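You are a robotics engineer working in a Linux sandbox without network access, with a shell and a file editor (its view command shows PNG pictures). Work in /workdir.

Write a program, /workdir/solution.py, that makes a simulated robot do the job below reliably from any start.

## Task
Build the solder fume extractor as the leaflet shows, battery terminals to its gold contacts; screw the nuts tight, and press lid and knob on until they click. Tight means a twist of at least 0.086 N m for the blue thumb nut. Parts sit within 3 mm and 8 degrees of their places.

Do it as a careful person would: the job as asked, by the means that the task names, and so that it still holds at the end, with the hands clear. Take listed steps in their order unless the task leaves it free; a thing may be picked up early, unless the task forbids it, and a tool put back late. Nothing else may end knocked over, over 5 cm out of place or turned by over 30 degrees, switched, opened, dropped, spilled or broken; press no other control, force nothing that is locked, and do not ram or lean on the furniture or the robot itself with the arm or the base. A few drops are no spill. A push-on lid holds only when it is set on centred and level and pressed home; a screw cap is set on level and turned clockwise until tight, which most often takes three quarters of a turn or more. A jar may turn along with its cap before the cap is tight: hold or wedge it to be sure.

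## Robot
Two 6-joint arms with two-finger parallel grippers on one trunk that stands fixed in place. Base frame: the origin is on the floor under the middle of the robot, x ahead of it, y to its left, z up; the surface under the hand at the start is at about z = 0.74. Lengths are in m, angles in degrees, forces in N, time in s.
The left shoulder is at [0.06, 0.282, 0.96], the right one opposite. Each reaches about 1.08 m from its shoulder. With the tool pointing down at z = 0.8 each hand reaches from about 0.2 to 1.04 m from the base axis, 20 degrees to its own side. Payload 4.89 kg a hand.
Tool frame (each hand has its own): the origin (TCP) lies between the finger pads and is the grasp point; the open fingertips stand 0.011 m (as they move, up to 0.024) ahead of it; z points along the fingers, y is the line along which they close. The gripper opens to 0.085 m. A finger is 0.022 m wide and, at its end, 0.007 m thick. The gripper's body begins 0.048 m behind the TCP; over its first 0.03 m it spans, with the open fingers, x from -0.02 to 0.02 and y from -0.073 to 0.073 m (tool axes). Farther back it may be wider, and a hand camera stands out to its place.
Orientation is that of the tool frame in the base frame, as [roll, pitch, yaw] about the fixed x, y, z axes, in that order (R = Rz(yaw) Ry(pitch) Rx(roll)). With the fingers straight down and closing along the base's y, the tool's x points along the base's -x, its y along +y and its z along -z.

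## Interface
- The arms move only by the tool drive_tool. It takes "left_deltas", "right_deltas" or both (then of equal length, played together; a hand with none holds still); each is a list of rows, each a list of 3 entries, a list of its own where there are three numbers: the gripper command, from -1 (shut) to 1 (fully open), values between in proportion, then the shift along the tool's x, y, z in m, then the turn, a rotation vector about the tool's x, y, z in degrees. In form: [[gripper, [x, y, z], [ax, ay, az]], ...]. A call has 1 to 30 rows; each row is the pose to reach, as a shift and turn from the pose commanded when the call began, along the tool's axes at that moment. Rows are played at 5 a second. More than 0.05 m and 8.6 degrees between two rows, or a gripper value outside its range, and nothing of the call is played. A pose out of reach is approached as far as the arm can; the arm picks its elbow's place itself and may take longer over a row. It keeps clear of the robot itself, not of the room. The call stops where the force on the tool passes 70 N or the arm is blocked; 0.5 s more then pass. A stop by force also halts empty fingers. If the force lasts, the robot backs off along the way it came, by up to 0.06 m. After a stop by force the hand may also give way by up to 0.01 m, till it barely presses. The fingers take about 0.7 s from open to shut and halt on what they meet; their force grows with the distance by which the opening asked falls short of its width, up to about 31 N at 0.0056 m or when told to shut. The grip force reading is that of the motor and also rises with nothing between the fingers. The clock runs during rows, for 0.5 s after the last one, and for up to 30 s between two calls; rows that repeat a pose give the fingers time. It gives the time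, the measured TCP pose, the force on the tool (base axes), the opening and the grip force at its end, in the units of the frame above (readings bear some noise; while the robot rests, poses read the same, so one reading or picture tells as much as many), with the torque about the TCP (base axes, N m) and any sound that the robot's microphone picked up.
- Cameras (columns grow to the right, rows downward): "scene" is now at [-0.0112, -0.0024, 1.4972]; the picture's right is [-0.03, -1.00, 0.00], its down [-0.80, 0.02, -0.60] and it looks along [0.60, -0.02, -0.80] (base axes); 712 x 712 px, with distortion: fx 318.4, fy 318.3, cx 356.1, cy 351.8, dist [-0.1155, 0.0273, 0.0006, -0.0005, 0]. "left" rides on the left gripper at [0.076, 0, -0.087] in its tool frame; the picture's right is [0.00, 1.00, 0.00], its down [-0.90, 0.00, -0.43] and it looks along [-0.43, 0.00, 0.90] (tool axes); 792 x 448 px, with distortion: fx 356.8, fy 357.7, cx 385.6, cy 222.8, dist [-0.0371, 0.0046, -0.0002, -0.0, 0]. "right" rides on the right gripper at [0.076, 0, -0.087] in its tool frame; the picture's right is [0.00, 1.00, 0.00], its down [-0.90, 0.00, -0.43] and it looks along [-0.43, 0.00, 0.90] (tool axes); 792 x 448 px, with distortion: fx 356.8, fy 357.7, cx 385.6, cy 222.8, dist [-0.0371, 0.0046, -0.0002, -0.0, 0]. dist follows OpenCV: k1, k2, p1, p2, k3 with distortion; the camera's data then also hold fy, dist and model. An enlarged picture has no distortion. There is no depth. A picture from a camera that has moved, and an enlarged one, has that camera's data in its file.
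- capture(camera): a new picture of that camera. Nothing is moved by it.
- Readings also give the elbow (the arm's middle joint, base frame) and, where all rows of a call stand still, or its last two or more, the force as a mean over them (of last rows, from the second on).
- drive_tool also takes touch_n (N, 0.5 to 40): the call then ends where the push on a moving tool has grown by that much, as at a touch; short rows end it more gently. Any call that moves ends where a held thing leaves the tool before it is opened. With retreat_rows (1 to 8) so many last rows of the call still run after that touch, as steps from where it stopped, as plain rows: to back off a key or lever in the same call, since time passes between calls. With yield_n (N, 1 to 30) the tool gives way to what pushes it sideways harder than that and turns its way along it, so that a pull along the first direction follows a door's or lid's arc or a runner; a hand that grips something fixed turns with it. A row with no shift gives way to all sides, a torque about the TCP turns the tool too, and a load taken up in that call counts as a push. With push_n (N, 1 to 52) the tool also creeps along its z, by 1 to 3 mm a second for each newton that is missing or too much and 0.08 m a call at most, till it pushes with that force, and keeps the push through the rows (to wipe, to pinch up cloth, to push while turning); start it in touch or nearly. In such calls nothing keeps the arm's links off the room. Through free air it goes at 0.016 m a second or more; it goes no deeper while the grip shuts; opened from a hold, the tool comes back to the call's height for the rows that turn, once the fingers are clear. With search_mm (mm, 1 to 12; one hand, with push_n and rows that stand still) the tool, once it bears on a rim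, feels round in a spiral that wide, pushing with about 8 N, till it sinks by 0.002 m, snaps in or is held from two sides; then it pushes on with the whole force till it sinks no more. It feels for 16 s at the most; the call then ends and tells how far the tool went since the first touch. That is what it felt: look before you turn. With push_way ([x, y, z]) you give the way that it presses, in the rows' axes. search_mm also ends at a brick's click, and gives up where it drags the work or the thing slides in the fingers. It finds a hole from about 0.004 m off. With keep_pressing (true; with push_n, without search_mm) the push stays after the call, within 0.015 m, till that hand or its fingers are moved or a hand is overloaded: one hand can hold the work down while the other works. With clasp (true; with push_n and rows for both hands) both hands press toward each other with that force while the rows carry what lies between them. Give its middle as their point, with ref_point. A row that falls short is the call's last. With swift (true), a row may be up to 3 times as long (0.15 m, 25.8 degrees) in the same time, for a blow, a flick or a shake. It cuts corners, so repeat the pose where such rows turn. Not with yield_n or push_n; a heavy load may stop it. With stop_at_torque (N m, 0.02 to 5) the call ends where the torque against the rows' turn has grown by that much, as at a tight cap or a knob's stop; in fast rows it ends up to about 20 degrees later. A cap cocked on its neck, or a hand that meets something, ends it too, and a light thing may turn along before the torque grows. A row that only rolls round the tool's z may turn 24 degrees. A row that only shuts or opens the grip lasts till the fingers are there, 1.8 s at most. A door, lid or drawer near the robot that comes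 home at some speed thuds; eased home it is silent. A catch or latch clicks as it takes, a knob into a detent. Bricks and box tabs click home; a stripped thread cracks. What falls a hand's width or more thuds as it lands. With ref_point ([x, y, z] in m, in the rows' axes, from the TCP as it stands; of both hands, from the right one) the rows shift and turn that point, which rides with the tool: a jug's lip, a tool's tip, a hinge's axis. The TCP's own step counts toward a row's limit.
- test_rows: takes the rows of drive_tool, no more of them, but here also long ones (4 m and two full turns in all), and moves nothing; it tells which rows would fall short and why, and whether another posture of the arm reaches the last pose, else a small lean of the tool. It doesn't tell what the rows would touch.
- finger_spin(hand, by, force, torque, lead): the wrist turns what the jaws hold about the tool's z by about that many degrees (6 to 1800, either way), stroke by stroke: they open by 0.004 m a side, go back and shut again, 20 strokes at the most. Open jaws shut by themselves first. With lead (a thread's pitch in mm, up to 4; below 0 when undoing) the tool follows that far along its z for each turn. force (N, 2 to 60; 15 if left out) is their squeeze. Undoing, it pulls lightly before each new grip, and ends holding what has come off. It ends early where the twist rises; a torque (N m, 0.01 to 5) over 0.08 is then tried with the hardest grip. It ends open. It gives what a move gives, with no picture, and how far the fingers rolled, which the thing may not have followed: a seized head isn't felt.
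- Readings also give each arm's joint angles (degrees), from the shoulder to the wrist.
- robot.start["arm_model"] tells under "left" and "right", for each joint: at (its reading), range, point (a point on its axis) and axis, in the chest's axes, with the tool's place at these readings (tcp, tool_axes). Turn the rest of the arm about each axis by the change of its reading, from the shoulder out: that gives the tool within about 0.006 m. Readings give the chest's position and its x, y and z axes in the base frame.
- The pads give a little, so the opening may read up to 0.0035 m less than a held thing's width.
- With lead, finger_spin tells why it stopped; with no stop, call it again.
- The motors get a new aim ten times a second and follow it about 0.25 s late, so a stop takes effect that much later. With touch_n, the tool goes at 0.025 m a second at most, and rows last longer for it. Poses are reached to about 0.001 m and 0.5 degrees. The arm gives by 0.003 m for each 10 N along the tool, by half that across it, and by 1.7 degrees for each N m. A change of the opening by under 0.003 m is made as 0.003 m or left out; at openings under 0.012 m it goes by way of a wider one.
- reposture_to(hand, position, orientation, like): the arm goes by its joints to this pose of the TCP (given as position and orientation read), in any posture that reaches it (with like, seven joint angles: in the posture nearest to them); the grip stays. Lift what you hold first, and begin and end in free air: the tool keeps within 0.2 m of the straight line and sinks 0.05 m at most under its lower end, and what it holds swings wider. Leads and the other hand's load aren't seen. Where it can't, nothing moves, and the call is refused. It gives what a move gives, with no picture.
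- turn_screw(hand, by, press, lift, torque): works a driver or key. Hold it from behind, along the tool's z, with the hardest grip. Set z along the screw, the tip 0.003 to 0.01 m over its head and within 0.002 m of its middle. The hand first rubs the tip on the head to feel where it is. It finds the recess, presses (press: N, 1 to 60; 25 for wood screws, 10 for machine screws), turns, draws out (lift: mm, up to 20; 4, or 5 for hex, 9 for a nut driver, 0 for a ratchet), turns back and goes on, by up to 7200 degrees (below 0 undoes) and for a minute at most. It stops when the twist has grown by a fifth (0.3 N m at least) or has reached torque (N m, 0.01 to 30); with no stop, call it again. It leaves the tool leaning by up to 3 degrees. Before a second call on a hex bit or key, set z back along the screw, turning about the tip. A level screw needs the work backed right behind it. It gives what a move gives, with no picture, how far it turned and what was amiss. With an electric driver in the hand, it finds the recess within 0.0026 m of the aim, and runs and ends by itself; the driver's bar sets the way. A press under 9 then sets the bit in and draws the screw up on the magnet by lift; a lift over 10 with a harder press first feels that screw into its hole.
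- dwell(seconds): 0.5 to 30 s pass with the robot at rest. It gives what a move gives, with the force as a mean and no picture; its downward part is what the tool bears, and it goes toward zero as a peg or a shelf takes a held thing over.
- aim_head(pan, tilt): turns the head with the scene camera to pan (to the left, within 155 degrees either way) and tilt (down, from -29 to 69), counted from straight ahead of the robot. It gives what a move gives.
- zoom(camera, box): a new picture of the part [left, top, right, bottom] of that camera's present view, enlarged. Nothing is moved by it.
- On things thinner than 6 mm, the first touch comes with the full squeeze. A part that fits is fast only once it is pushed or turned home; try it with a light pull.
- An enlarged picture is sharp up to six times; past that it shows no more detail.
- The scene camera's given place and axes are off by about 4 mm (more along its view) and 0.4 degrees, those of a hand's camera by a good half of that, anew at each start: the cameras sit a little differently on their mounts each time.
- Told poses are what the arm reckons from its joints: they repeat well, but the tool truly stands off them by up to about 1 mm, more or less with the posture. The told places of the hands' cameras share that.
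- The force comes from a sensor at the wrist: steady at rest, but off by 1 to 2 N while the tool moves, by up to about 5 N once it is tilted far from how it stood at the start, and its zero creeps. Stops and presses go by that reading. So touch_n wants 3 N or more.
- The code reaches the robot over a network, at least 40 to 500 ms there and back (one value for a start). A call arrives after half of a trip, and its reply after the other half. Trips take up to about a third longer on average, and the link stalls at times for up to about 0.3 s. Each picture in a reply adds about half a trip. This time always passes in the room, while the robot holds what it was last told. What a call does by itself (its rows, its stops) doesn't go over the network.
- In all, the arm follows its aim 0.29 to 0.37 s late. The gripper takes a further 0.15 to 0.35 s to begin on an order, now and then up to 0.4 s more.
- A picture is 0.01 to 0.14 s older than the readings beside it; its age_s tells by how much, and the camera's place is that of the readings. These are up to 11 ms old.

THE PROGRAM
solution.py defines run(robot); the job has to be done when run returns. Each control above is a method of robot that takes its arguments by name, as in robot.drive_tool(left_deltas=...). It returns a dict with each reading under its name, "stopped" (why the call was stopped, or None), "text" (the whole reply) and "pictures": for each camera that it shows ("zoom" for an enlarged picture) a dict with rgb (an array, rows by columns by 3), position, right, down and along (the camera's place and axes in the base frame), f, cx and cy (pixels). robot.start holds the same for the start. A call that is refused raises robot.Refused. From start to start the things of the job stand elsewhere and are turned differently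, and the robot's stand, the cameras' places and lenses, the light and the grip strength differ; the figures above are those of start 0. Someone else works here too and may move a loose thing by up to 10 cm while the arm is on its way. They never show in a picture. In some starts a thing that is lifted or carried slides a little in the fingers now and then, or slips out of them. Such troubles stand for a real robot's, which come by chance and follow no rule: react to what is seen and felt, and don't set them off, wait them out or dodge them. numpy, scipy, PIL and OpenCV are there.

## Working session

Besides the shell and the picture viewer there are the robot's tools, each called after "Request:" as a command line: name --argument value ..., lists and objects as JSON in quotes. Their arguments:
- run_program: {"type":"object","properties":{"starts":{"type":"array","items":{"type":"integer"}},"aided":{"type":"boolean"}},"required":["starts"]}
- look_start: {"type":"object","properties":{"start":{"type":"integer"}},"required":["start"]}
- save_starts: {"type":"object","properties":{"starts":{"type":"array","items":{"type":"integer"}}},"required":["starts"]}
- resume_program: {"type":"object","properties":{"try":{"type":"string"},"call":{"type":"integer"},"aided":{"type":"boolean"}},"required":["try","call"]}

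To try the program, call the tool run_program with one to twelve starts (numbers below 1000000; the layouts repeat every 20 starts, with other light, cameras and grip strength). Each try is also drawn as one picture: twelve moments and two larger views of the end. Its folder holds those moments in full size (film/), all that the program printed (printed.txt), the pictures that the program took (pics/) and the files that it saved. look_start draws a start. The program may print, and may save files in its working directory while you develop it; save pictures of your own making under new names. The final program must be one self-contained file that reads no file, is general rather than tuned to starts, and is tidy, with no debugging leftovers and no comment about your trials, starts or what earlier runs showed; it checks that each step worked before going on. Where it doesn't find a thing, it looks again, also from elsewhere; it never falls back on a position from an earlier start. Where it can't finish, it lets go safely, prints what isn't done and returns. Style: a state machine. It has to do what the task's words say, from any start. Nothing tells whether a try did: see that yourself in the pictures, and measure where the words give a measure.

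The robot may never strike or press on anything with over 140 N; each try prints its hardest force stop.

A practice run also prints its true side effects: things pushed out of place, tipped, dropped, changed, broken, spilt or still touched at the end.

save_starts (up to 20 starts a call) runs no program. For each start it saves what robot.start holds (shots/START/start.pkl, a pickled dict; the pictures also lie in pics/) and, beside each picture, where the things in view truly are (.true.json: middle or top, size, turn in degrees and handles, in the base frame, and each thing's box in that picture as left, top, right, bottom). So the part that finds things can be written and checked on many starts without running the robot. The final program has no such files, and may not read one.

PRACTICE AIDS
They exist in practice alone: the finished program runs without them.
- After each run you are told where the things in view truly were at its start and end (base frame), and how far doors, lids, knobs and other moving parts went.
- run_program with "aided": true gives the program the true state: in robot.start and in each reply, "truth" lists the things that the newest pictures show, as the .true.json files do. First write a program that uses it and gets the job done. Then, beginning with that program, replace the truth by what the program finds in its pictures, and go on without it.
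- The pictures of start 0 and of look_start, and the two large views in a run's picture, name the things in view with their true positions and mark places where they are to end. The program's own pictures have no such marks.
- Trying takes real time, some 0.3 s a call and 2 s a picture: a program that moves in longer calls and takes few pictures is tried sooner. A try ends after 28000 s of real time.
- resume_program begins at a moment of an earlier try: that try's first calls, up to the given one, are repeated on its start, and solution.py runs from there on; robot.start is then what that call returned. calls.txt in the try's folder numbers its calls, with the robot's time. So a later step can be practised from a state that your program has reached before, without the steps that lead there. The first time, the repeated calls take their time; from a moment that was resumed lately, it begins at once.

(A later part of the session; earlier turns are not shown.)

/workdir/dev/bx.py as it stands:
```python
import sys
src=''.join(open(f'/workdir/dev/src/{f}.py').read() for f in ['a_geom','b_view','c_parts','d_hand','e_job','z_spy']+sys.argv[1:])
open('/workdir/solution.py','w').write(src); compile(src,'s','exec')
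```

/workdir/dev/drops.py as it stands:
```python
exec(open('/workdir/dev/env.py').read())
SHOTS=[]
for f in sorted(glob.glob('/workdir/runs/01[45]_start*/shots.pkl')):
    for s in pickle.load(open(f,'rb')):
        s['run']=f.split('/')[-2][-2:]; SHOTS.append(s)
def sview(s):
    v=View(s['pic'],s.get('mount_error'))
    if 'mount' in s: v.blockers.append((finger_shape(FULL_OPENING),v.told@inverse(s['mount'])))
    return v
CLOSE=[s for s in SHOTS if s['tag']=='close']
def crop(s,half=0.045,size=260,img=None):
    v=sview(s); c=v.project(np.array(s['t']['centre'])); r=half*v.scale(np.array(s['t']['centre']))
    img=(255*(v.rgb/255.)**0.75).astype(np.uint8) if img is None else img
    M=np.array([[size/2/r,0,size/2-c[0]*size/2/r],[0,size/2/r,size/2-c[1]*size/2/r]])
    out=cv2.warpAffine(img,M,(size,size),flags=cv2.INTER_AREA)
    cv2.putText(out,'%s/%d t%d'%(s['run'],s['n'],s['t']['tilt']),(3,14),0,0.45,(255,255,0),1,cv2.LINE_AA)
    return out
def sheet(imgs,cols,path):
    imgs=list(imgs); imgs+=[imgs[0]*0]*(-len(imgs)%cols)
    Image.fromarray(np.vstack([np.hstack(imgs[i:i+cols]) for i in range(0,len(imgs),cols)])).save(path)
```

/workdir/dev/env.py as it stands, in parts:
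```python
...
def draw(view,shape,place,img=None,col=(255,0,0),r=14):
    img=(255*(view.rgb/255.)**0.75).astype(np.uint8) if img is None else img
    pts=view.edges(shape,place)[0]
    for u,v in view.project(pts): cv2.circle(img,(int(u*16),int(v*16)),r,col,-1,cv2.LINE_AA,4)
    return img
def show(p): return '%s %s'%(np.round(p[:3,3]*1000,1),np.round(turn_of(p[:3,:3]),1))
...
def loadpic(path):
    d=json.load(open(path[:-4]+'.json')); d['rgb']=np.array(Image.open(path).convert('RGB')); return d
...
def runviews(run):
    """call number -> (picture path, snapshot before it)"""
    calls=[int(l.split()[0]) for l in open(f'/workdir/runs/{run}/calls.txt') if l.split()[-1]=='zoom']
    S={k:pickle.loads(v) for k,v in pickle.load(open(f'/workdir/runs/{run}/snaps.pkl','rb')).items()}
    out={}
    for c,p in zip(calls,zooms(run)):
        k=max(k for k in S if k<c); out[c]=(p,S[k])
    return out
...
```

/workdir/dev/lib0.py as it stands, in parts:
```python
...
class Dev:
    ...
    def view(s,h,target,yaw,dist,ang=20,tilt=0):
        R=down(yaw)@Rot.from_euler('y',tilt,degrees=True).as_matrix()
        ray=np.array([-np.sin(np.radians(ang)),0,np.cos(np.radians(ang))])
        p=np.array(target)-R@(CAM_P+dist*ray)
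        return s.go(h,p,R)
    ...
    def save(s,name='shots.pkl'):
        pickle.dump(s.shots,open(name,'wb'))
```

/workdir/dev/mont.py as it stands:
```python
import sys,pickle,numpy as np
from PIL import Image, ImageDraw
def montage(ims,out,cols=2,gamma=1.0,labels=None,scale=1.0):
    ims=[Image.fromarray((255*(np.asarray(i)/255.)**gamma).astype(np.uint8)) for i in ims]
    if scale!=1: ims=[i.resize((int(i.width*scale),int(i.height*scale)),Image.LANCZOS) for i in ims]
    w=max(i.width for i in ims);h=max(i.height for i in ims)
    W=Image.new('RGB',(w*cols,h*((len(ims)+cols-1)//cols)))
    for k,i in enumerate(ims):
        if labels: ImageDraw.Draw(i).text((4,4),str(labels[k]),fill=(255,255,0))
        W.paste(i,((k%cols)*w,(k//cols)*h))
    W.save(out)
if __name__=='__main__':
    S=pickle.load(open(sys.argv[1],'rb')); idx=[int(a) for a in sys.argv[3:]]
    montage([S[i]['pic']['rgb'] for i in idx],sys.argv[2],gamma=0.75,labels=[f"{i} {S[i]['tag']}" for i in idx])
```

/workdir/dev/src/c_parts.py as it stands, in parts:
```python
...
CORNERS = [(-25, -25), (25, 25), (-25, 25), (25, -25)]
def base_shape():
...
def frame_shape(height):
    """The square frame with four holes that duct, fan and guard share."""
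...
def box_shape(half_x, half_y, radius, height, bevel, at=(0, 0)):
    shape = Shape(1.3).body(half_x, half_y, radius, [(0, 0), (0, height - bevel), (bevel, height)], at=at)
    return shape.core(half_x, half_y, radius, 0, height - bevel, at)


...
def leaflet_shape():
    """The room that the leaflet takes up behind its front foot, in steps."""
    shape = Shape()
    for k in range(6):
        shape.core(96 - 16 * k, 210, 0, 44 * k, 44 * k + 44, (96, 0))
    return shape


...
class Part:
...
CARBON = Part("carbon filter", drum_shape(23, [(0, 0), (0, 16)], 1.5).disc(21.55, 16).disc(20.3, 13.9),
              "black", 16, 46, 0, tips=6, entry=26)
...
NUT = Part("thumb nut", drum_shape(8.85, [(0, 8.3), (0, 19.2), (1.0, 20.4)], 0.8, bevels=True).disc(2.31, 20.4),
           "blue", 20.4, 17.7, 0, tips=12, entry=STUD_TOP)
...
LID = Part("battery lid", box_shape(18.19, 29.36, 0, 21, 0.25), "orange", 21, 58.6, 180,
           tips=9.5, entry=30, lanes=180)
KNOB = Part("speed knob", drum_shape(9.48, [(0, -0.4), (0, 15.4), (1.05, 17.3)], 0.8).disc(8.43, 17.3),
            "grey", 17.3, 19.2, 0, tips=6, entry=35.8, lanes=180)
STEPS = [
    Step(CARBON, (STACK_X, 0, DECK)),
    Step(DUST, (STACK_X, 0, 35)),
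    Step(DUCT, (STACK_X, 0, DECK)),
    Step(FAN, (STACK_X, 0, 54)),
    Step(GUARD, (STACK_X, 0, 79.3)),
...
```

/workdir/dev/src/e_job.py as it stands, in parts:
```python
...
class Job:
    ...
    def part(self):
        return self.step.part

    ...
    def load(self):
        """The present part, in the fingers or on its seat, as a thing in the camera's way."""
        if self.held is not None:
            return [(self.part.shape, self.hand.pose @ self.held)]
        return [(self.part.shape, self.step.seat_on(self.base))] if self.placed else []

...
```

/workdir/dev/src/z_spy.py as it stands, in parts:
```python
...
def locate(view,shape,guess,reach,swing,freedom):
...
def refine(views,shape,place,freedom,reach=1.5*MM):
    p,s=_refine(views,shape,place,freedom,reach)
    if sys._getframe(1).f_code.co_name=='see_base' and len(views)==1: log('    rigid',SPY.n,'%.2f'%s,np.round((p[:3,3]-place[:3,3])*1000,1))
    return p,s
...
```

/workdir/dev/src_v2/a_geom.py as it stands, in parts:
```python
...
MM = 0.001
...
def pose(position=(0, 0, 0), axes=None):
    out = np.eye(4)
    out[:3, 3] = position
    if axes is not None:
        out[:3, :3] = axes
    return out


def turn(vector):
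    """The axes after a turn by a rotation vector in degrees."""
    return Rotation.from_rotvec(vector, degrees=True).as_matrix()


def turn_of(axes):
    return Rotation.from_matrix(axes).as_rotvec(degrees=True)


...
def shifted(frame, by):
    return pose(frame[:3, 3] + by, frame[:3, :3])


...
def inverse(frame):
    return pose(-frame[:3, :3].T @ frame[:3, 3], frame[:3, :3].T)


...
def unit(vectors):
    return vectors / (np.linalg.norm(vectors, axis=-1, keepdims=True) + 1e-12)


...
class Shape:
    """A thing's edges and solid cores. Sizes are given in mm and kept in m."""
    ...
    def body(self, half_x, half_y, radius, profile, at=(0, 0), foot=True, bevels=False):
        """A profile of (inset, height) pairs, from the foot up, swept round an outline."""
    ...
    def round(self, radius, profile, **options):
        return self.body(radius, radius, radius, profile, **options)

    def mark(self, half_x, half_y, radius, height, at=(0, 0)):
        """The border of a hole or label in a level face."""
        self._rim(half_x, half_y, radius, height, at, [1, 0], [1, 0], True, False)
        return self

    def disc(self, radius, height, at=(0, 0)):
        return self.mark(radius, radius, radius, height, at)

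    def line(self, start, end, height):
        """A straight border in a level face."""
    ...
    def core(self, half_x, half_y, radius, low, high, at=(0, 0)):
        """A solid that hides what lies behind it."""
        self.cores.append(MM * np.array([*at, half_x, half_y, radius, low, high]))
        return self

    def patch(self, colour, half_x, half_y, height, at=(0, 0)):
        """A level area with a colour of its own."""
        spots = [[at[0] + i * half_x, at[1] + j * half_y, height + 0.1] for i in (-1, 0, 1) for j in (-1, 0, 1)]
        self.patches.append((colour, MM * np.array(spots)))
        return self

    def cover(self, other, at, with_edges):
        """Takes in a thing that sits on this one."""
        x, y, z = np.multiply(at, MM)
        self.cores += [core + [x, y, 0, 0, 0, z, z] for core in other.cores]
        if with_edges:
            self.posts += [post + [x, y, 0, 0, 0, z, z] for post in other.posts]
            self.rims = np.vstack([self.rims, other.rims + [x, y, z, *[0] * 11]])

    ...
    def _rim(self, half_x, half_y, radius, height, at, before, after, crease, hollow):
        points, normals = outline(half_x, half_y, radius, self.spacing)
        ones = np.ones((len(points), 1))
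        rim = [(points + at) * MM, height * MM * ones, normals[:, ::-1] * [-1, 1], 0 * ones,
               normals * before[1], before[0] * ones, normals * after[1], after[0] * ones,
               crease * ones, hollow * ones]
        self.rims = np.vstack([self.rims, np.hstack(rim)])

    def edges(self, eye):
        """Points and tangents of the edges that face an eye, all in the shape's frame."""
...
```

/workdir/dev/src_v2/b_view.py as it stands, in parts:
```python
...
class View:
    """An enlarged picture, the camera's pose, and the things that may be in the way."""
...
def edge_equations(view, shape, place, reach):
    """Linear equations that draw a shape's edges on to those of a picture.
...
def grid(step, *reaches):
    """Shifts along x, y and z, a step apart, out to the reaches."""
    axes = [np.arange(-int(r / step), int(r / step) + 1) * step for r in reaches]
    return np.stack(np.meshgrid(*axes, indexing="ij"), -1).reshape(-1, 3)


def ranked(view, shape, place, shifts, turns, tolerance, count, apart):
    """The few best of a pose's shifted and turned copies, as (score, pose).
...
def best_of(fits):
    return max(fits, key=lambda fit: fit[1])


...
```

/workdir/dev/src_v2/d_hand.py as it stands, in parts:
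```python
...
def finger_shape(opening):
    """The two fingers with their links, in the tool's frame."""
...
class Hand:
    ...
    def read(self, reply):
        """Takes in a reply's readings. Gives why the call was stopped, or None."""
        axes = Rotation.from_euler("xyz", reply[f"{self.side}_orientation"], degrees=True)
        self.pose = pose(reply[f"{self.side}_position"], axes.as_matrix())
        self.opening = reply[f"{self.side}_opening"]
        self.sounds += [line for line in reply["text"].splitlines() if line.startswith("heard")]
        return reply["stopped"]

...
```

View /workdir/dev/v/a.png

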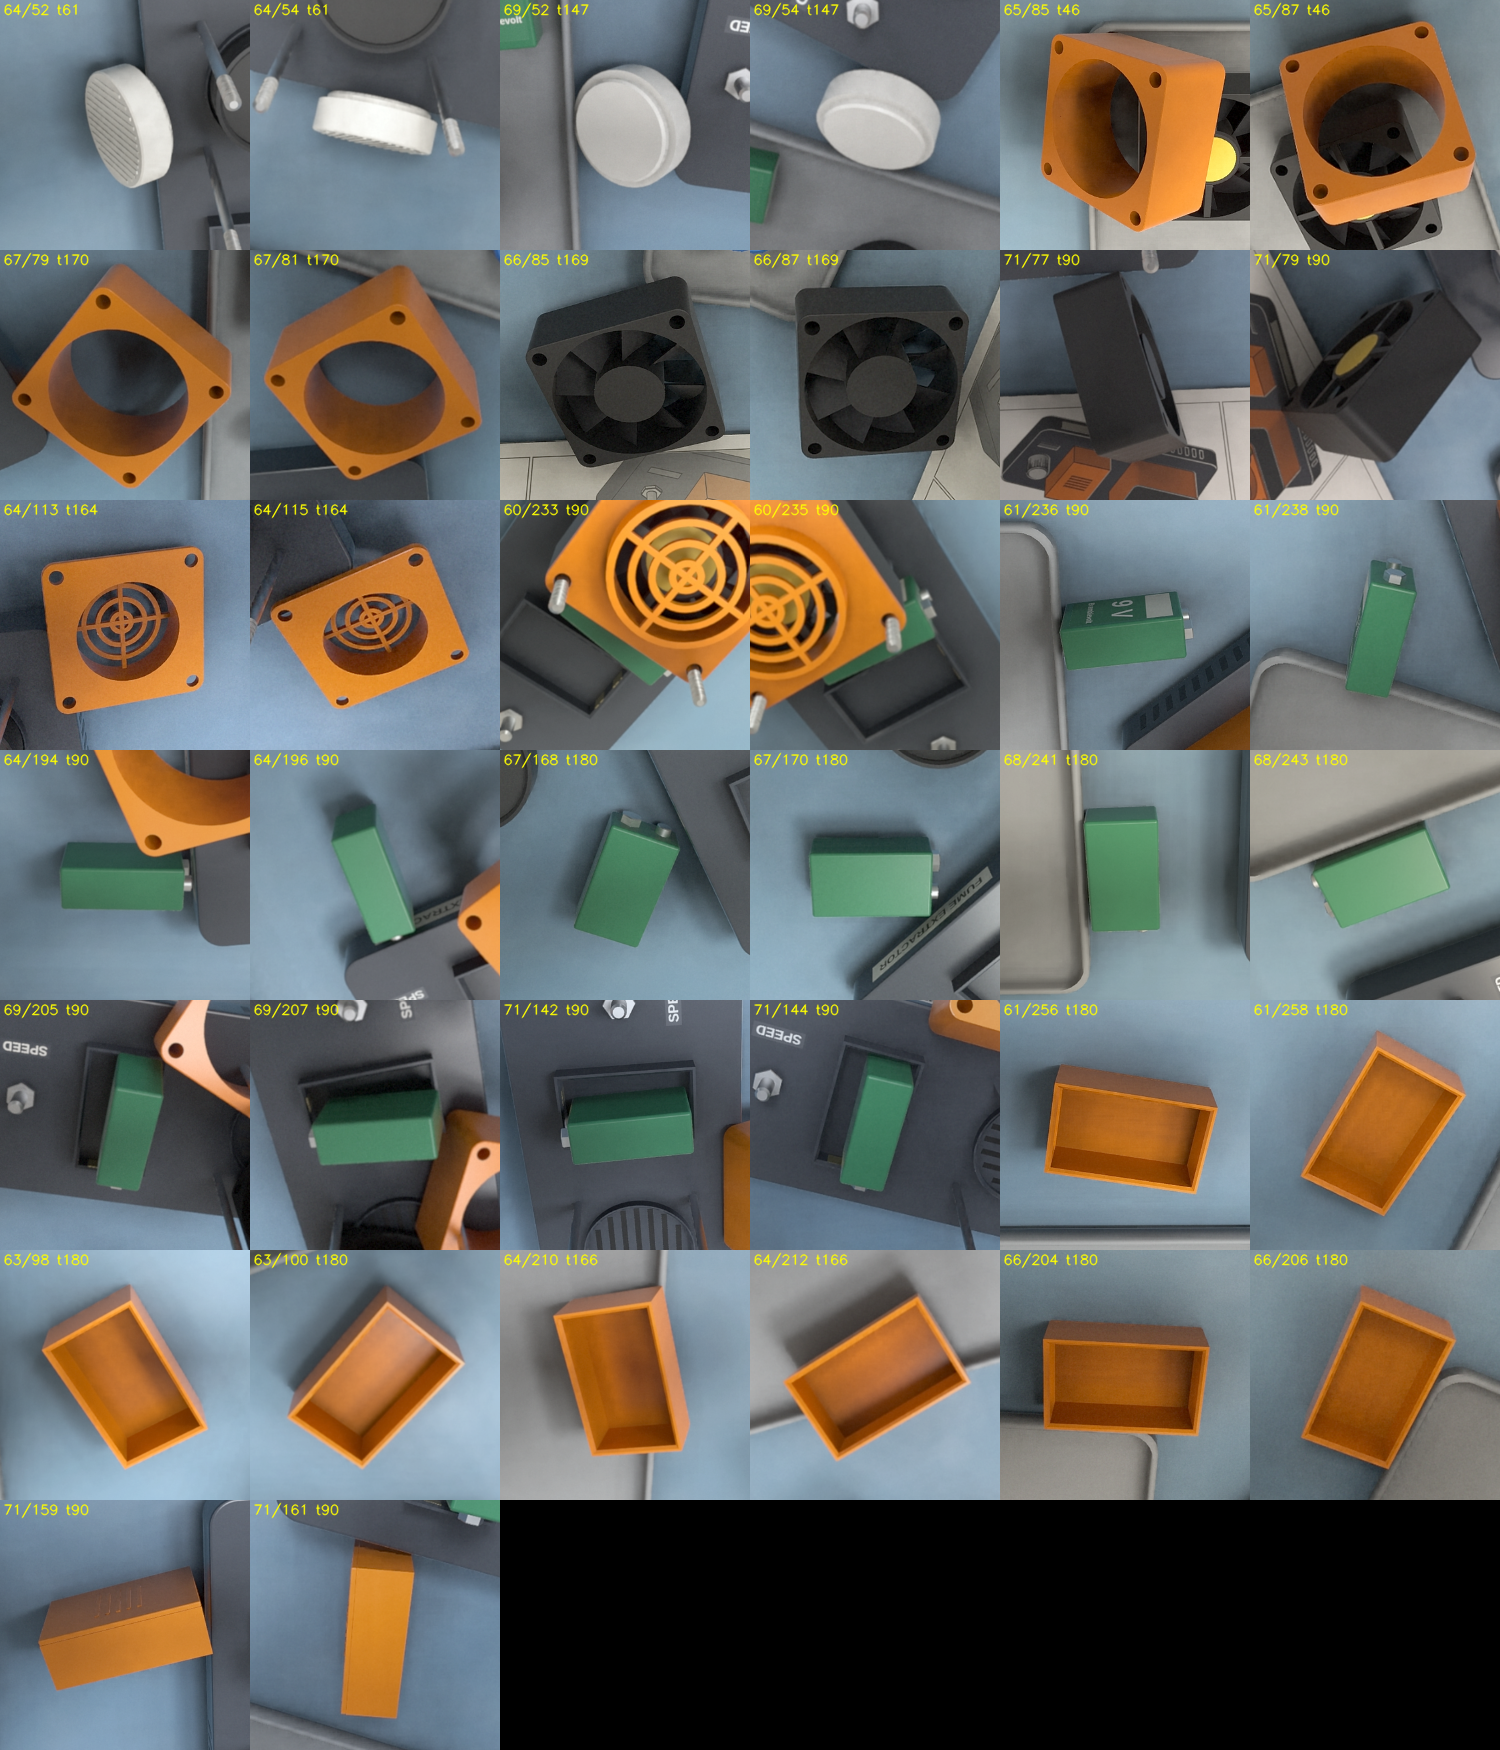

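```bash
cd /workdir/dev; python3 - <<'E'
exec(open('/workdir/dev/drops.py').read())
sm=[s for s in CLOSE if s['t']['tilt']>40 and s['step']==11]
n=[s for s in CLOSE if s['t']['tilt']>40 and s['step'] in (5,6,7,8)]
print(len(sm),len(n))
sheet([crop(s,0.02,185) for s in sm+n[::2][:24]],8,'/workdir/dev/v/a.png')
E
```

```text
8 56
```

View /workdir/dev/v/a.png

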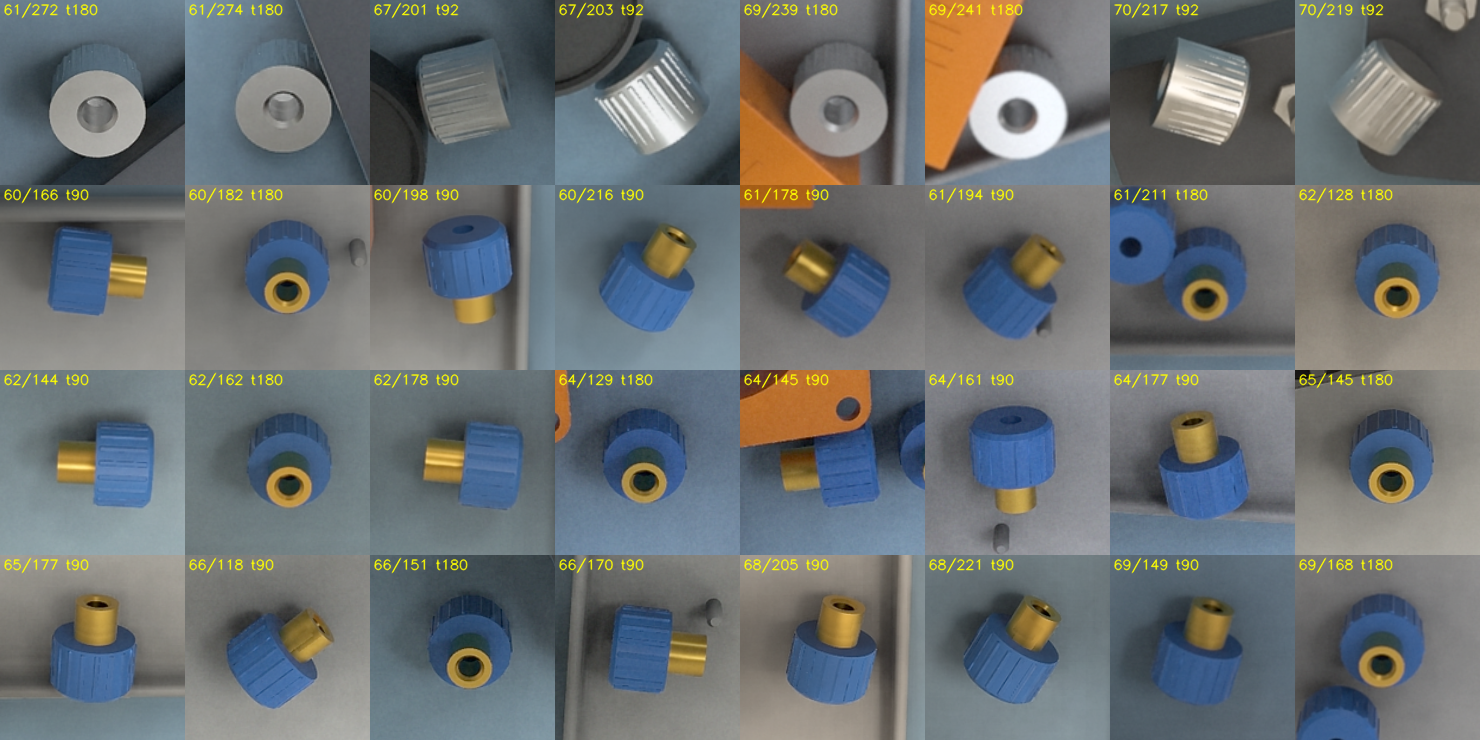

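```bash
cd /workdir/runs; grep -B12 -m1 "SKIP the base" 015_start63/log.txt | cut -c1-190; echo; grep -B9 "SKIP the fingers didn" 015_start64/log.txt 015_start68/log.txt -h | cut -c1-190; grep -h "TRUTH" 015_start63/log.txt | head
```

```text
     # 28 74.3 right {'touch_n': 4} [0.659, -0.1991, 0.772] [179.9, -0.2, 180.0] F [0.9, 0.2, 0.4] 0.0601  []
CARRY carbon filter call 31 t 79 real 212
    locate 33 see_base [610.5  11.1 739.7] [ -0.    0.  -15.4] 0.97 off [-1.8 -1.1 -0.3]
    rigid 33 0.97 [ 0.  0. -0.]
ALIGN carbon filter call 33 t 82 real 219
     # 35 89.2 right {'touch_n': 4} [0.5699, 0.0222, 0.8015] [-179.9, 0.2, 164.7] F [0.0, -0.1, -0.1] 0.0457 z 34.3 []
    locate 36 see_held [572.   22.6 772.4] [  0.2   0.  -15.3] 0.75 off [ 1.8 -0.  -1.2]
    locate 37 see_base [610.5  11.5 739.9] [ -0.    0.  -15.4] 0.86 off [-0.   0.4 -0.1]
     # 38 91.9 right {'touch_n': 4} [0.5741, 0.021, 0.7981] [-179.2, -6.2, 164.5] F [0.4, -0.4, -0.8] 0.0457 z 34.1 ['stopped in row 3 (right hand): touch; the ']
    locate 40 see_held [568.4  22.8 783.8] [ -1.8 -16.3 -15.4] 0.81 off [ 1.6 -0.7 -0. ]
    locate 41 see_base [615.6  11.3 739.4] [ -0.    0.  -15.5] 0.52 off [ 5.  -0.2 -0.6]
  !! Trouble("the base isn't where it was")
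SKIP the base isn't where it was

APPROACH speed knob call 212 t 417 real 588
    search 214 speed knob [('0.82', '[ 552.  -351.8  743. ] [ 0. -0.  0.]'), ('0.37', '[ 546.5 -362.3  744.2] [ 0.  0. -0.]')]
MEASURE speed knob call 214 t 421 real 593
    locate 216 measure [ 552.3 -351.7  743.4] [0. 0. 0.] 0.77 off [0.3 0.1 0.5]
    locate 216 measure [ 551.8 -352.   744.2] [0. 0. 0.] 0.78 off [-2.1 -0.2  5.2]
    locate 216 measure [ 547.2 -351.4  751.5] [ 0. -0.  0.] 0.85 off [-2.9  0.3  4.5]
GRASP speed knob call 216 t 424 real 597
     # 218 428.7 right {'touch_n': 4} [0.5476, -0.3517, 0.7824] [179.8, 0.2, -179.9] F [0.0, -0.2, 1.3] 0.0332  []
  !! Trouble("the fingers didn't close on it")
SKIP the fingers didn't close on it
--
APPROACH speed knob call 259 t 486 real 702
    search 261 speed knob [('0.90', '[ 555.6 -335.1  743.3] [0. 0. 0.]'), ('0.41', '[ 548.9 -350.9  745.3] [-0.  0. -0.]')]
MEASURE speed knob call 261 t 490 real 709
    locate 263 measure [ 555.5 -334.7  744. ] [0. 0. 0.] 0.92 off [-0.1  0.5  0.7]
    locate 263 measure [ 555.3 -334.8  744.5] [0. 0. 0.] 0.91 off [-2.2  0.3  5.2]
    locate 263 measure [ 553.9 -334.7  747.8] [0. 0. 0.] 0.92 off [0.1 0.5 0.5]
GRASP speed knob call 263 t 494 real 713
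     # 265 498.2 right {'touch_n': 4} [0.555, -0.3351, 0.7748] [179.8, -0.2, -179.9] F [0.2, 0.6, 0.7] 0.0327  []
  !! Trouble("the fingers didn't close on it")
SKIP the fingers didn't close on it
```

```bash
cd /workdir/dev; cat > t_h1.py <<'E'
exec(open('env.py').read())
R=runviews('015_start63'); imgs=[]
for c in (36,40):
    p,S=R[c]; h=S['hands'][S['side']=='right']
    v=View(loadpic(p),h['mount_error']); tool=v.told@inverse(h['mount']); v.blockers.append((finger_shape(0.0457),tool))
    g=tool@S['d']['held']
    pl,s=locate(v,CARBON.shape,g,2*MM,0,(2,2,2,.15,.15,0)); print(c,show(pl),s)
    imgs.append(draw(v,CARBON.shape,pl))
    shifts = grid(1.2 * MM, 0.008, 0.0025, 0.018) @ tool[:3, :3].T
    turns = grid(4, 0, 24, 0) @ tool[:3, :3].T
    F=[refine([v], CARBON.shape, st, (3, 3, 3, 3, 3, 0), 2 * MM) for _,st in ranked(v, CARBON.shape, g, shifts, turns, 1.2*MM, 6, 2 * MM)]
    for o,s in F: print('   ',show(inverse(g)@o),s)
    imgs.append(draw(v,CARBON.shape,best_of(F)[0]))
Image.fromarray(np.vstack([np.hstack(imgs[:2]),np.hstack(imgs[2:])])).save('v/a.png')
E
OMP_NUM_THREADS=1 python3 t_h1.py
```

```text
36 [572.   22.6 772.4] [  0.2   0.  -15.3] 0.748792270531401
    [-4.4  0.1  3.6] [  0.8 -22.4  -0.1] 0.847953216374269
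    [ 1.3 -0.1 -2.7] [-1.4  2.9 -0.1] 0.6303317535545023
    [-7.2  0.3  5.6] [  1.5 -16.1  -0.1] 0.7853881278538812
    [-0.2  0.3  1.3] [  1.  -21.   -0.2] 0.7512437810945274
    [-7.7  0.3  6.7] [ 0.9 12.1  0. ] 0.6325581395348837
    [-5.3  2.5  5.9] [  0.3 -25.2   0.1] 0.611764705882353
40 [570.8  22.2 781.8] [  0.4   6.  -15.4] 0.9712918660287081
    [-0.6  0.3 -0.8] [0.5 4.4 0.1] 0.7874396135265701
    [ 0.4 -0.2 -1.8] [  0.1 -18.4   0.1] 0.8446601941747572
    [-3.  -1.1  0.7] [0.6 7.4 0.1] 0.6565656565656566
    [-0.3  0.8 -2. ] [0.5 5.8 0. ] 0.6442307692307693
    [-2.6  0.7  1.9] [  6.9 -22.4  -0.7] 0.6945812807881774
    [1.5 1.9 1. ] [  3.7 -24.4  -0.3] 0.6987951807228916
```

View /workdir/dev/v/a.png

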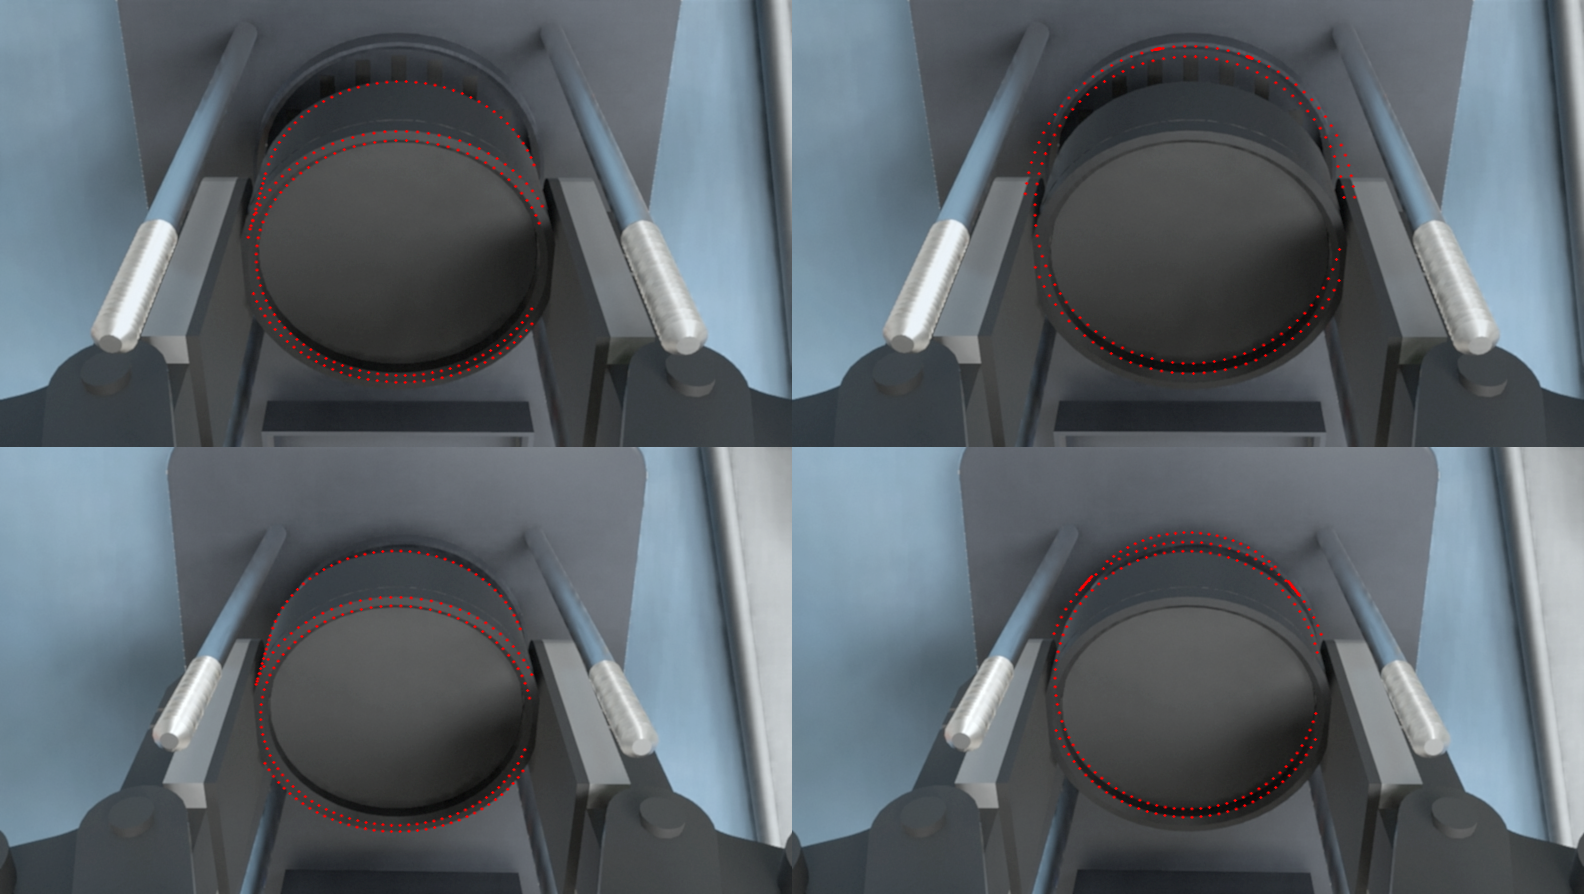

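```bash
cd /workdir/dev; cat > ed.py <<'E'
class Ed:
    def __init__(s,p): s.p='/workdir/dev/src/'+p+'.py'; s.s=open(s.p).read()
    def rep(s,a,b):
        assert s.s.count(a)==1,(s.s.count(a),a)
        s.s=s.s.replace(a,b); open(s.p,'w').write(s.s)
    def between(s,a,b,new):
        assert s.s.count(a)==1,(s.s.count(a),a)
        i=s.s.index(a); j=s.s.index(b,i+1)
        s.s=s.s[:i]+new+s.s[j:]; open(s.p,'w').write(s.s)
E
python3 - <<'E'
from ed import Ed
e=Ed('a_geom')
e.rep('''        """The border of a hole or label in a level face."""
        self._rim(half_x, half_y, radius, height, at, [1, 0], [1, 0], True, False)
''','''        """The border of a hole or label in a level face; at height 0, in the underside."""
        face = [1 if height > 0 else -1, 0]
        self._rim(half_x, half_y, radius, height, at, face, face, True, False)
''')
e.rep('''        spots = [[at[0] + i * half_x, at[1] + j * half_y, height + 0.1] for i in (-1, 0, 1) for j in (-1, 0, 1)]''',
'''        spots = [[at[0] + i * half_x, at[1] + j * half_y, height] for i in (-1, 0, 1) for j in (-1, 0, 1)]''')
e.rep('''    def extent(self):''','''    def middle(self):
        x, y, *_, low, high = self.cores[0]
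        return np.array([x, y, (low + high) / 2])

    def extent(self):''')
e.rep('''def apply(frame, points):''','''def turned(frame, vector, pivot):
    """A pose turned by a rotation vector in base axes, about a point given in its own frame."""
    axes = turn(vector) @ frame[:3, :3]
    return pose(apply(frame, pivot) - axes @ pivot, axes)


def apply(frame, points):''')
e=Ed('b_view')
e.rep('''        points, tangents = view.edges(shape, pose(place[:3, 3], turn(vector) @ place[:3, :3]))''','''        points, tangents = view.edges(shape, turned(place, vector, shape.middle()))''')
e.rep('''pose(place[:3, 3] + shifts[j], turn(turns[k]) @ place[:3, :3])))''','''shifted(turned(place, turns[k], shape.middle()), shifts[j])))''')
e=Ed('c_parts')
e.between('def frame_shape','def box_shape','''def frame_shape(height, opening):
    """The square frame with four holes that duct, fan and guard share."""
    shape = Shape(0.8)
    for at in CORNERS:
        shape.disc(2.57, height, at).disc(2.57, 0, at)
    shape.spacing = 1.5
    shape.body(29.87, 29.87, 5.2, [(0, 0.2), (0, height - 0.25), (0.25, height)])
    return shape.core(29.87, 29.87, 5.2, 0, height - 0.25).disc(opening, 0)


def fan_shape():
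    shape = frame_shape(25, 28.23).disc(28.23, 25).disc(10.47, 24.4).disc(11, 0)
    for side in (-1.38, 1.38):
        for a, b in ((13, 25), (-25, -13)):
            shape.line((a, side), (b, side), 25).line((side, a), (side, b), 25)
    return shape.patch("yellow", 5, 5, 25).patch("black", 5, 5, 0)


def guard_shape():
    shape = frame_shape(2.9, 19.87).round(21.97, [(0, 2.9), (0, 13)], foot=False).core(22, 22, 22, 2.9, 13)
    for radius in (19.87, 16.03, 14.07, 10.45, 8.49):
        shape.disc(radius, 13)
    return shape


def drum_shape(radius, profile, spacing, stem=0, **options):
    """A round part; a narrower stem may reach from its underside up to the profile."""
    shape, low = Shape(spacing).round(radius, profile, **options), profile[0][1]
    shape.core(radius, radius, radius, low, profile[1][1])
    return shape.round(stem, [(0, 0), (0, low)]).core(stem, stem, stem, 0, low) if stem else shape


''')
e.rep('''    return shape.mark(11.05, 4.82, 0, 17.3, (0, 12.75)).patch("white", 7, 2, 17.3, (0, 12.75))''',
'''    shape.mark(11.05, 4.82, 0, 17.3, (0, 12.75)).patch("white", 7, 2, 17.3, (0, 12.75))
    return shape.patch("green", 7, 2, 0, (0, 12.75)).patch("green", 7, 2, 0, (0, -15.75))''')
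e.rep('''(0.9, 15)], 1.5),''','''(0.9, 15)], 1.5, stem=20),''')
e.rep('''frame_shape(32).disc''','''frame_shape(32, 25.57).disc''')
e.rep('''NUT = Part("thumb nut", drum_shape(8.85, [(0, 8.3), (0, 19.2), (1.0, 20.4)], 0.8, bevels=True).disc(2.31, 20.4),''',
'''NUT = Part("thumb nut", drum_shape(8.85, [(0, 8.3), (0, 19.2), (1.0, 20.4)], 0.8, stem=4.1, bevels=True)
           .disc(2.31, 20.4).disc(2.3, 0),''')
e.rep('''box_shape(18.19, 29.36, 0, 21, 0.25),''','''box_shape(18.19, 29.36, 0, 21, 0.25).mark(16.2, 27.4, 0, 0),''')
e.rep('''.disc(8.43, 17.3),''','''.disc(8.43, 17.3)
            .disc(3.2, 0),''')
E
cat >> drops.py <<'E'
PARTOF=lambda s: STEPS[s['step']].part
def world(s):
    sh=base_shape()
    for st in STEPS[:s['built']]: sh.cover(st.part.shape,st.seat,False)
    return [(sh,s['base'])]+[(leaflet_shape(),p) for p in s['foot']]
def pair(run,n):
    k=[i for i,s in enumerate(CLOSE) if s['run']==run and s['n']==n][0]; return CLOSE[k],CLOSE[k+1]
E
cat > t_u1.py <<'E'
exec(open('drops.py').read())
# rough fit from truth, then look at the underside features
def sphere(step,sym):
    out=[]
    for tilt in np.arange(0,181,step):
        n=max(1,int(round(360*np.sin(np.radians(tilt))/step)))
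        for a in np.arange(n)*360/n:
            R=turn(tilt*np.array([np.cos(np.radians(a)),np.sin(np.radians(a)),0]))
            out+=[turn_of(R@turn([0,0,y])) for y in np.arange(0,max(min(sym,180),1),step)]
    return np.array(out)
imgs=[]
for run,n in (('69',52),('66',85),('64',113),('61',256),('63',98),('61',272),('60',182),('62',144),('67',168)):
    A,B=pair(run,n); part=PARTOF(A); V=[sview(A),sview(B)]
    T=sphere(10,part.symmetry); T=np.array([t for t in T if abs(np.degrees(np.arccos(turn(t)[2,2]))-A['t']['tilt'])<8])
    c=np.array(A['t']['centre']); 
    F=[]
    for _,st in ranked(V[0],part.shape,pose(c-part.shape.middle()),grid(1.5*MM,.005,.005,0),T,1.5*MM,6,5*MM):
        st,_=refine(V[:1],part.shape,st,(5,5,5,10,10,10),3*MM)
        st=ranked(V[1],part.shape,st,np.linspace(-.01,.01,21)[:,None]*unit(c-V[0].camera[:3,3]),np.zeros((1,3)),MM,1,1)[0][1]
        F.append(refine(V,part.shape,st,(5,5,5,10,10,10),2*MM))
    pl,s=best_of(F); print(run,n,part.name,show(pl),'%.2f'%s)
    pickle.dump(pl,open(f'v/fit{run}_{n}.pkl','wb'))
    for v,S in zip(V,(A,B)): imgs.append(crop(S,part.shape.extent()*1.25,300,draw(v,part.shape,pl,r=12)))
sheet(imgs,6,'v/a.png')
E
OMP_NUM_THREADS=1 python3 t_u1.py
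```

```text
69 52 dust filter [ 669.8 -132.9  764.8] [-146.9    1.8   -6.3] 0.67
66 85 fan [722.4  33.6 772.2] [ -99.9 -138.1    8. ] 0.92
64 113 finger guard [539.2  18.4 758.2] [114.8 120.5 -11.9] 0.97
61 256 battery lid [ 443.8 -221.2  761.4] [178.4 -10.5   6.6] 0.43
63 98 battery lid [ 558.6 -103.1  752.2] [-167.1   62.7   -2.4] 0.32
61 272 speed knob [492.5 -35.9 756.9] [178.9  -0.1   2.3] 0.57
60 182 thumb nut [622.4 160.2 764.1] [179.2  -0.    2.8] 0.77
62 144 thumb nut [507.6 -41.8 751.4] [  0.1 -95.8   0.2] 0.54
67 168 battery [ 689.  -200.6  756.2] [ 102.9 -145.1   -1.1] 0.82/workdir/dev/t_u1.py:14: RuntimeWarning: invalid value encountered in arccos
  T=sphere(10,part.symmetry); T=np.array([t for t in T if abs(np.degrees(np.arccos(turn(t)[2,2]))-A['t']['tilt'])<8])
```

View /workdir/dev/v/a.png

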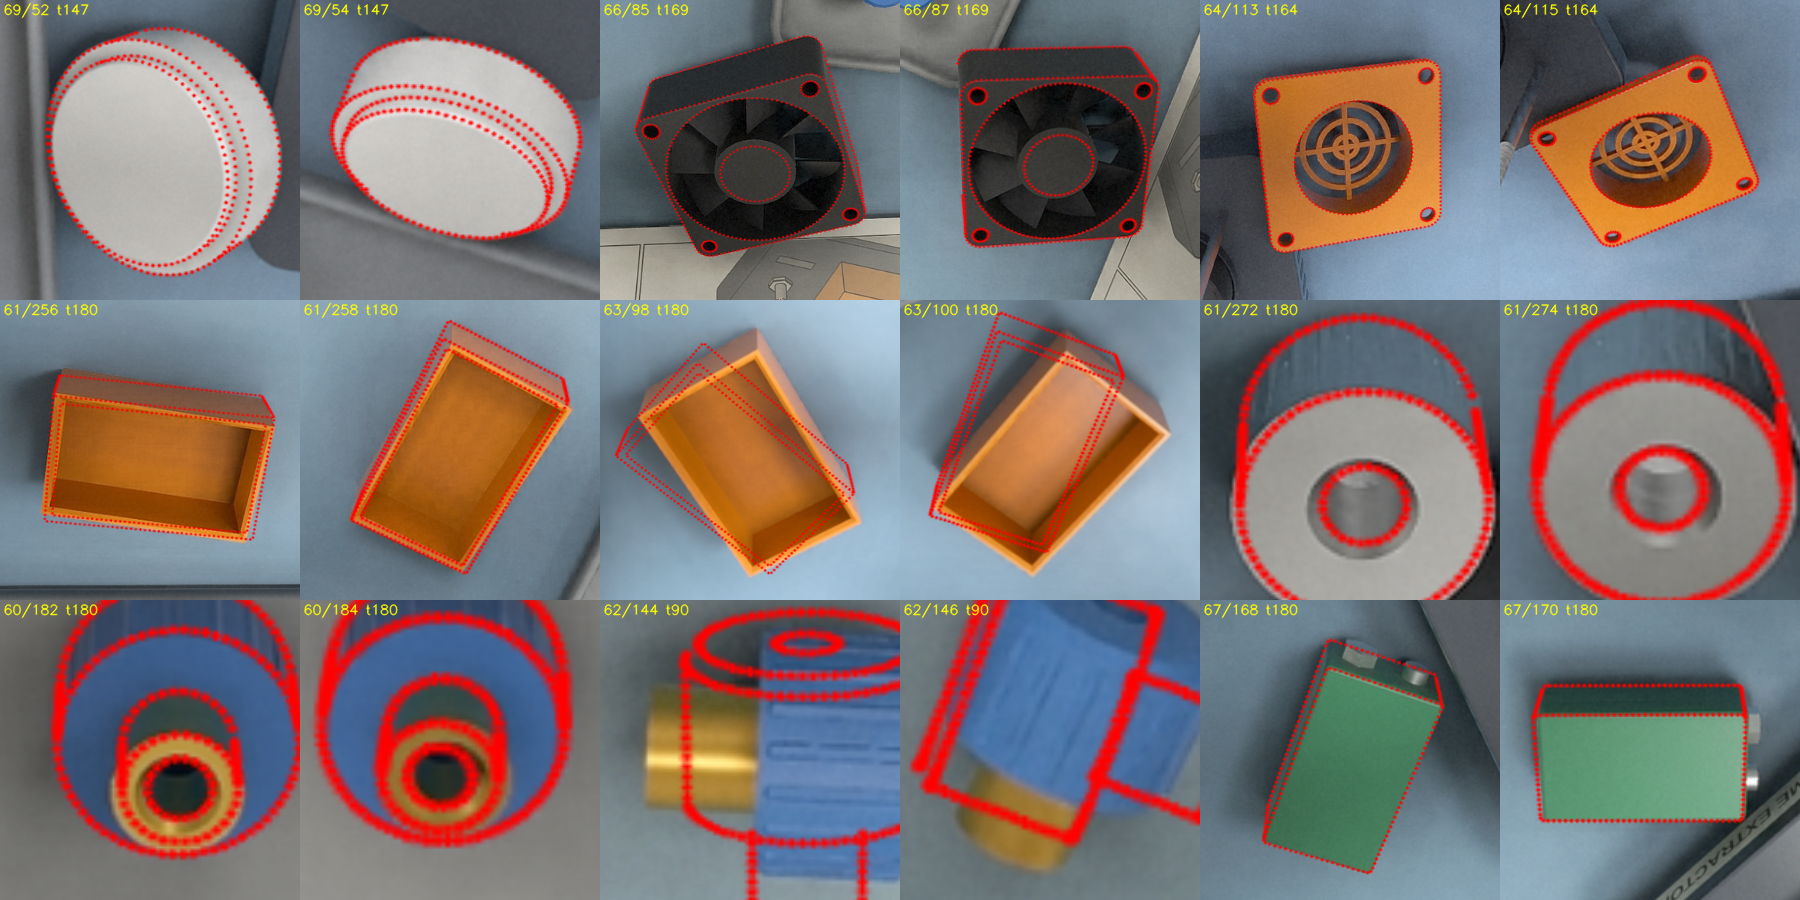

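```bash
cd /workdir/dev; cat > t_u2.py <<'E'
exec(open('drops.py').read())
def sweep(samples,make,vals):
    for val in vals:
        sh=make(*val); out=[]
        for V,pl in samples:
            best=0
            for k in range(2):
                pl,s=refine(V,sh,pl,(5,5,5,10,10,10),1.2*MM)
            w=[edge_equations(v,sh,pl,0.45*MM) for v in V]
            out.append(np.mean([np.mean(np.exp(-(x[1]/(0.2*MM))**2)*(x[2]>0.05)) for x in w]))
        print(val,np.round(np.mean(out),3),np.round(out,2))
def fit(A,B,sh,tilt):
    V=[sview(A),sview(B)]; c=np.array(A['t']['centre']); part=PARTOF(A)
    T=np.array([turn_of(turn([0,0,y])@turn([tilt,0,0])) for y in range(0,360,10)])
    mid=np.array([0,0,part.height/2*MM]); F=[]
    for t in T:
        st=turned(pose(c-mid),t,mid)
        if tilt==180 and not part.symmetry and F: break
        F.append(refine(V,sh,st,(2,2,2,4,4,4),2*MM))
    return V,best_of(F)[0]
P=[(CLOSE[i],CLOSE[i+1]) for i in range(0,len(CLOSE),2)]
nut=lambda stem,hole,low: drum_shape(8.85, [(0, low), (0, 19.2), (1.0, 20.4)], 0.8, stem=stem, bevels=True).disc(2.31, 20.4).disc(hole, 0)
S=[fit(A,B,nut(4.8,2.4,8.3),A['t']['tilt']) for A,B in P if PARTOF(A) is NUT and A['t']['tilt'] in (90,180)][:10]
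sweep(S,nut,[(s,2.4,8.3) for s in (4.3,4.5,4.7,4.9)]+[(4.6,h,8.3) for h in (2.1,2.7,3)]+[(4.6,2.4,l) for l in (8,8.6)])
lid=lambda w: box_shape(18.19, 29.36, 0, 21, 0.25).mark(18.19-w,29.36-w, 0, 0)
S=[fit(A,B,lid(2),180) for A,B in P if PARTOF(A) is LID and A['t']['tilt']==180]
sweep(S,lid,[(1.6,),(1.8,),(2,),(2.2,),(2.4,)])
knob=lambda r,h: drum_shape(r, [(0, 0), (r-9.48, 15.4), (r-8.43, 17.3)], 0.8).disc(8.43, 17.3).disc(h,0)
S=[fit(A,B,knob(9.8,3.8),A['t']['tilt']) for A,B in P if PARTOF(A) is KNOB and A['t']['tilt']>80]
sweep(S,knob,[(r,3.8) for r in (9.48,9.7,9.9,10.1)]+[(9.9,h) for h in (3.2,3.5,4.1)])
A,B=pair('69',52); S=[([sview(A),sview(B)],pickle.load(open('v/fit69_52.pkl','rb')))]
sweep(S,lambda r: drum_shape(23.05, [(0, 2.9), (0, 14.1), (0.9, 15)], 1.5, stem=r),[(19.4,),(19.7,),(20,),(20.3,)])
A,B=pair('66',85); S=[([sview(A),sview(B)],pickle.load(open('v/fit66_85.pkl','rb')))]
sweep(S,lambda r: frame_shape(25, 28.23).disc(r, 0),[(12,),(12.3,),(12.6,),(12.9,)])
E
OMP_NUM_THREADS=1 python3 t_u2.py
```

```text
(4.3, 2.4, 8.3) 0.467 [0.6  0.51 0.64 0.57 0.44 0.47 0.51 0.33 0.33 0.27]
(4.5, 2.4, 8.3) 0.48 [0.61 0.62 0.63 0.57 0.45 0.49 0.55 0.3  0.32 0.25]
(4.7, 2.4, 8.3) 0.454 [0.59 0.5  0.63 0.53 0.44 0.47 0.5  0.32 0.31 0.25]
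(4.9, 2.4, 8.3) 0.421 [0.54 0.47 0.58 0.49 0.42 0.44 0.43 0.33 0.29 0.24]
(4.6, 2.1, 8.3) 0.483 [0.6  0.66 0.63 0.56 0.45 0.49 0.56 0.31 0.31 0.26]
(4.6, 2.7, 8.3) 0.455 [0.6  0.41 0.63 0.54 0.44 0.48 0.57 0.31 0.31 0.27]
(4.6, 3, 8.3) 0.448 [0.6  0.33 0.63 0.54 0.44 0.49 0.57 0.32 0.31 0.26]
(4.6, 2.4, 8) 0.452 [0.54 0.59 0.58 0.55 0.42 0.43 0.55 0.3  0.3  0.26]
(4.6, 2.4, 8.6) 0.417 [0.51 0.58 0.56 0.26 0.42 0.47 0.51 0.31 0.31 0.24]
(1.6,) 0.505 [0.36 0.59 0.57]
(1.8,) 0.545 [0.38 0.67 0.58]
(2,) 0.563 [0.47 0.66 0.55]
(2.2,) 0.538 [0.39 0.65 0.57]
(2.4,) 0.555 [0.36 0.69 0.62]
(9.48, 3.8) 0.472 [0.37 0.56 0.32 0.63]
(9.7, 3.8) 0.554 [0.48 0.6  0.44 0.69]
(9.9, 3.8) 0.571 [0.58 0.62 0.42 0.66]
(10.1, 3.8) 0.589 [0.6  0.6  0.54 0.61]
(9.9, 3.2) 0.57 [0.61 0.62 0.44 0.62]
(9.9, 3.5) 0.569 [0.6  0.62 0.41 0.64]
(9.9, 4.1) 0.612 [0.66 0.61 0.5  0.67]
(19.4,) 0.449 [0.45]
(19.7,) 0.443 [0.44]
(20,) 0.468 [0.47]
(20.3,) 0.481 [0.48]
(12,) 0.687 [0.69]
(12.3,) 0.706 [0.71]
(12.6,) 0.698 [0.7]
(12.9,) 0.673 [0.67]
```

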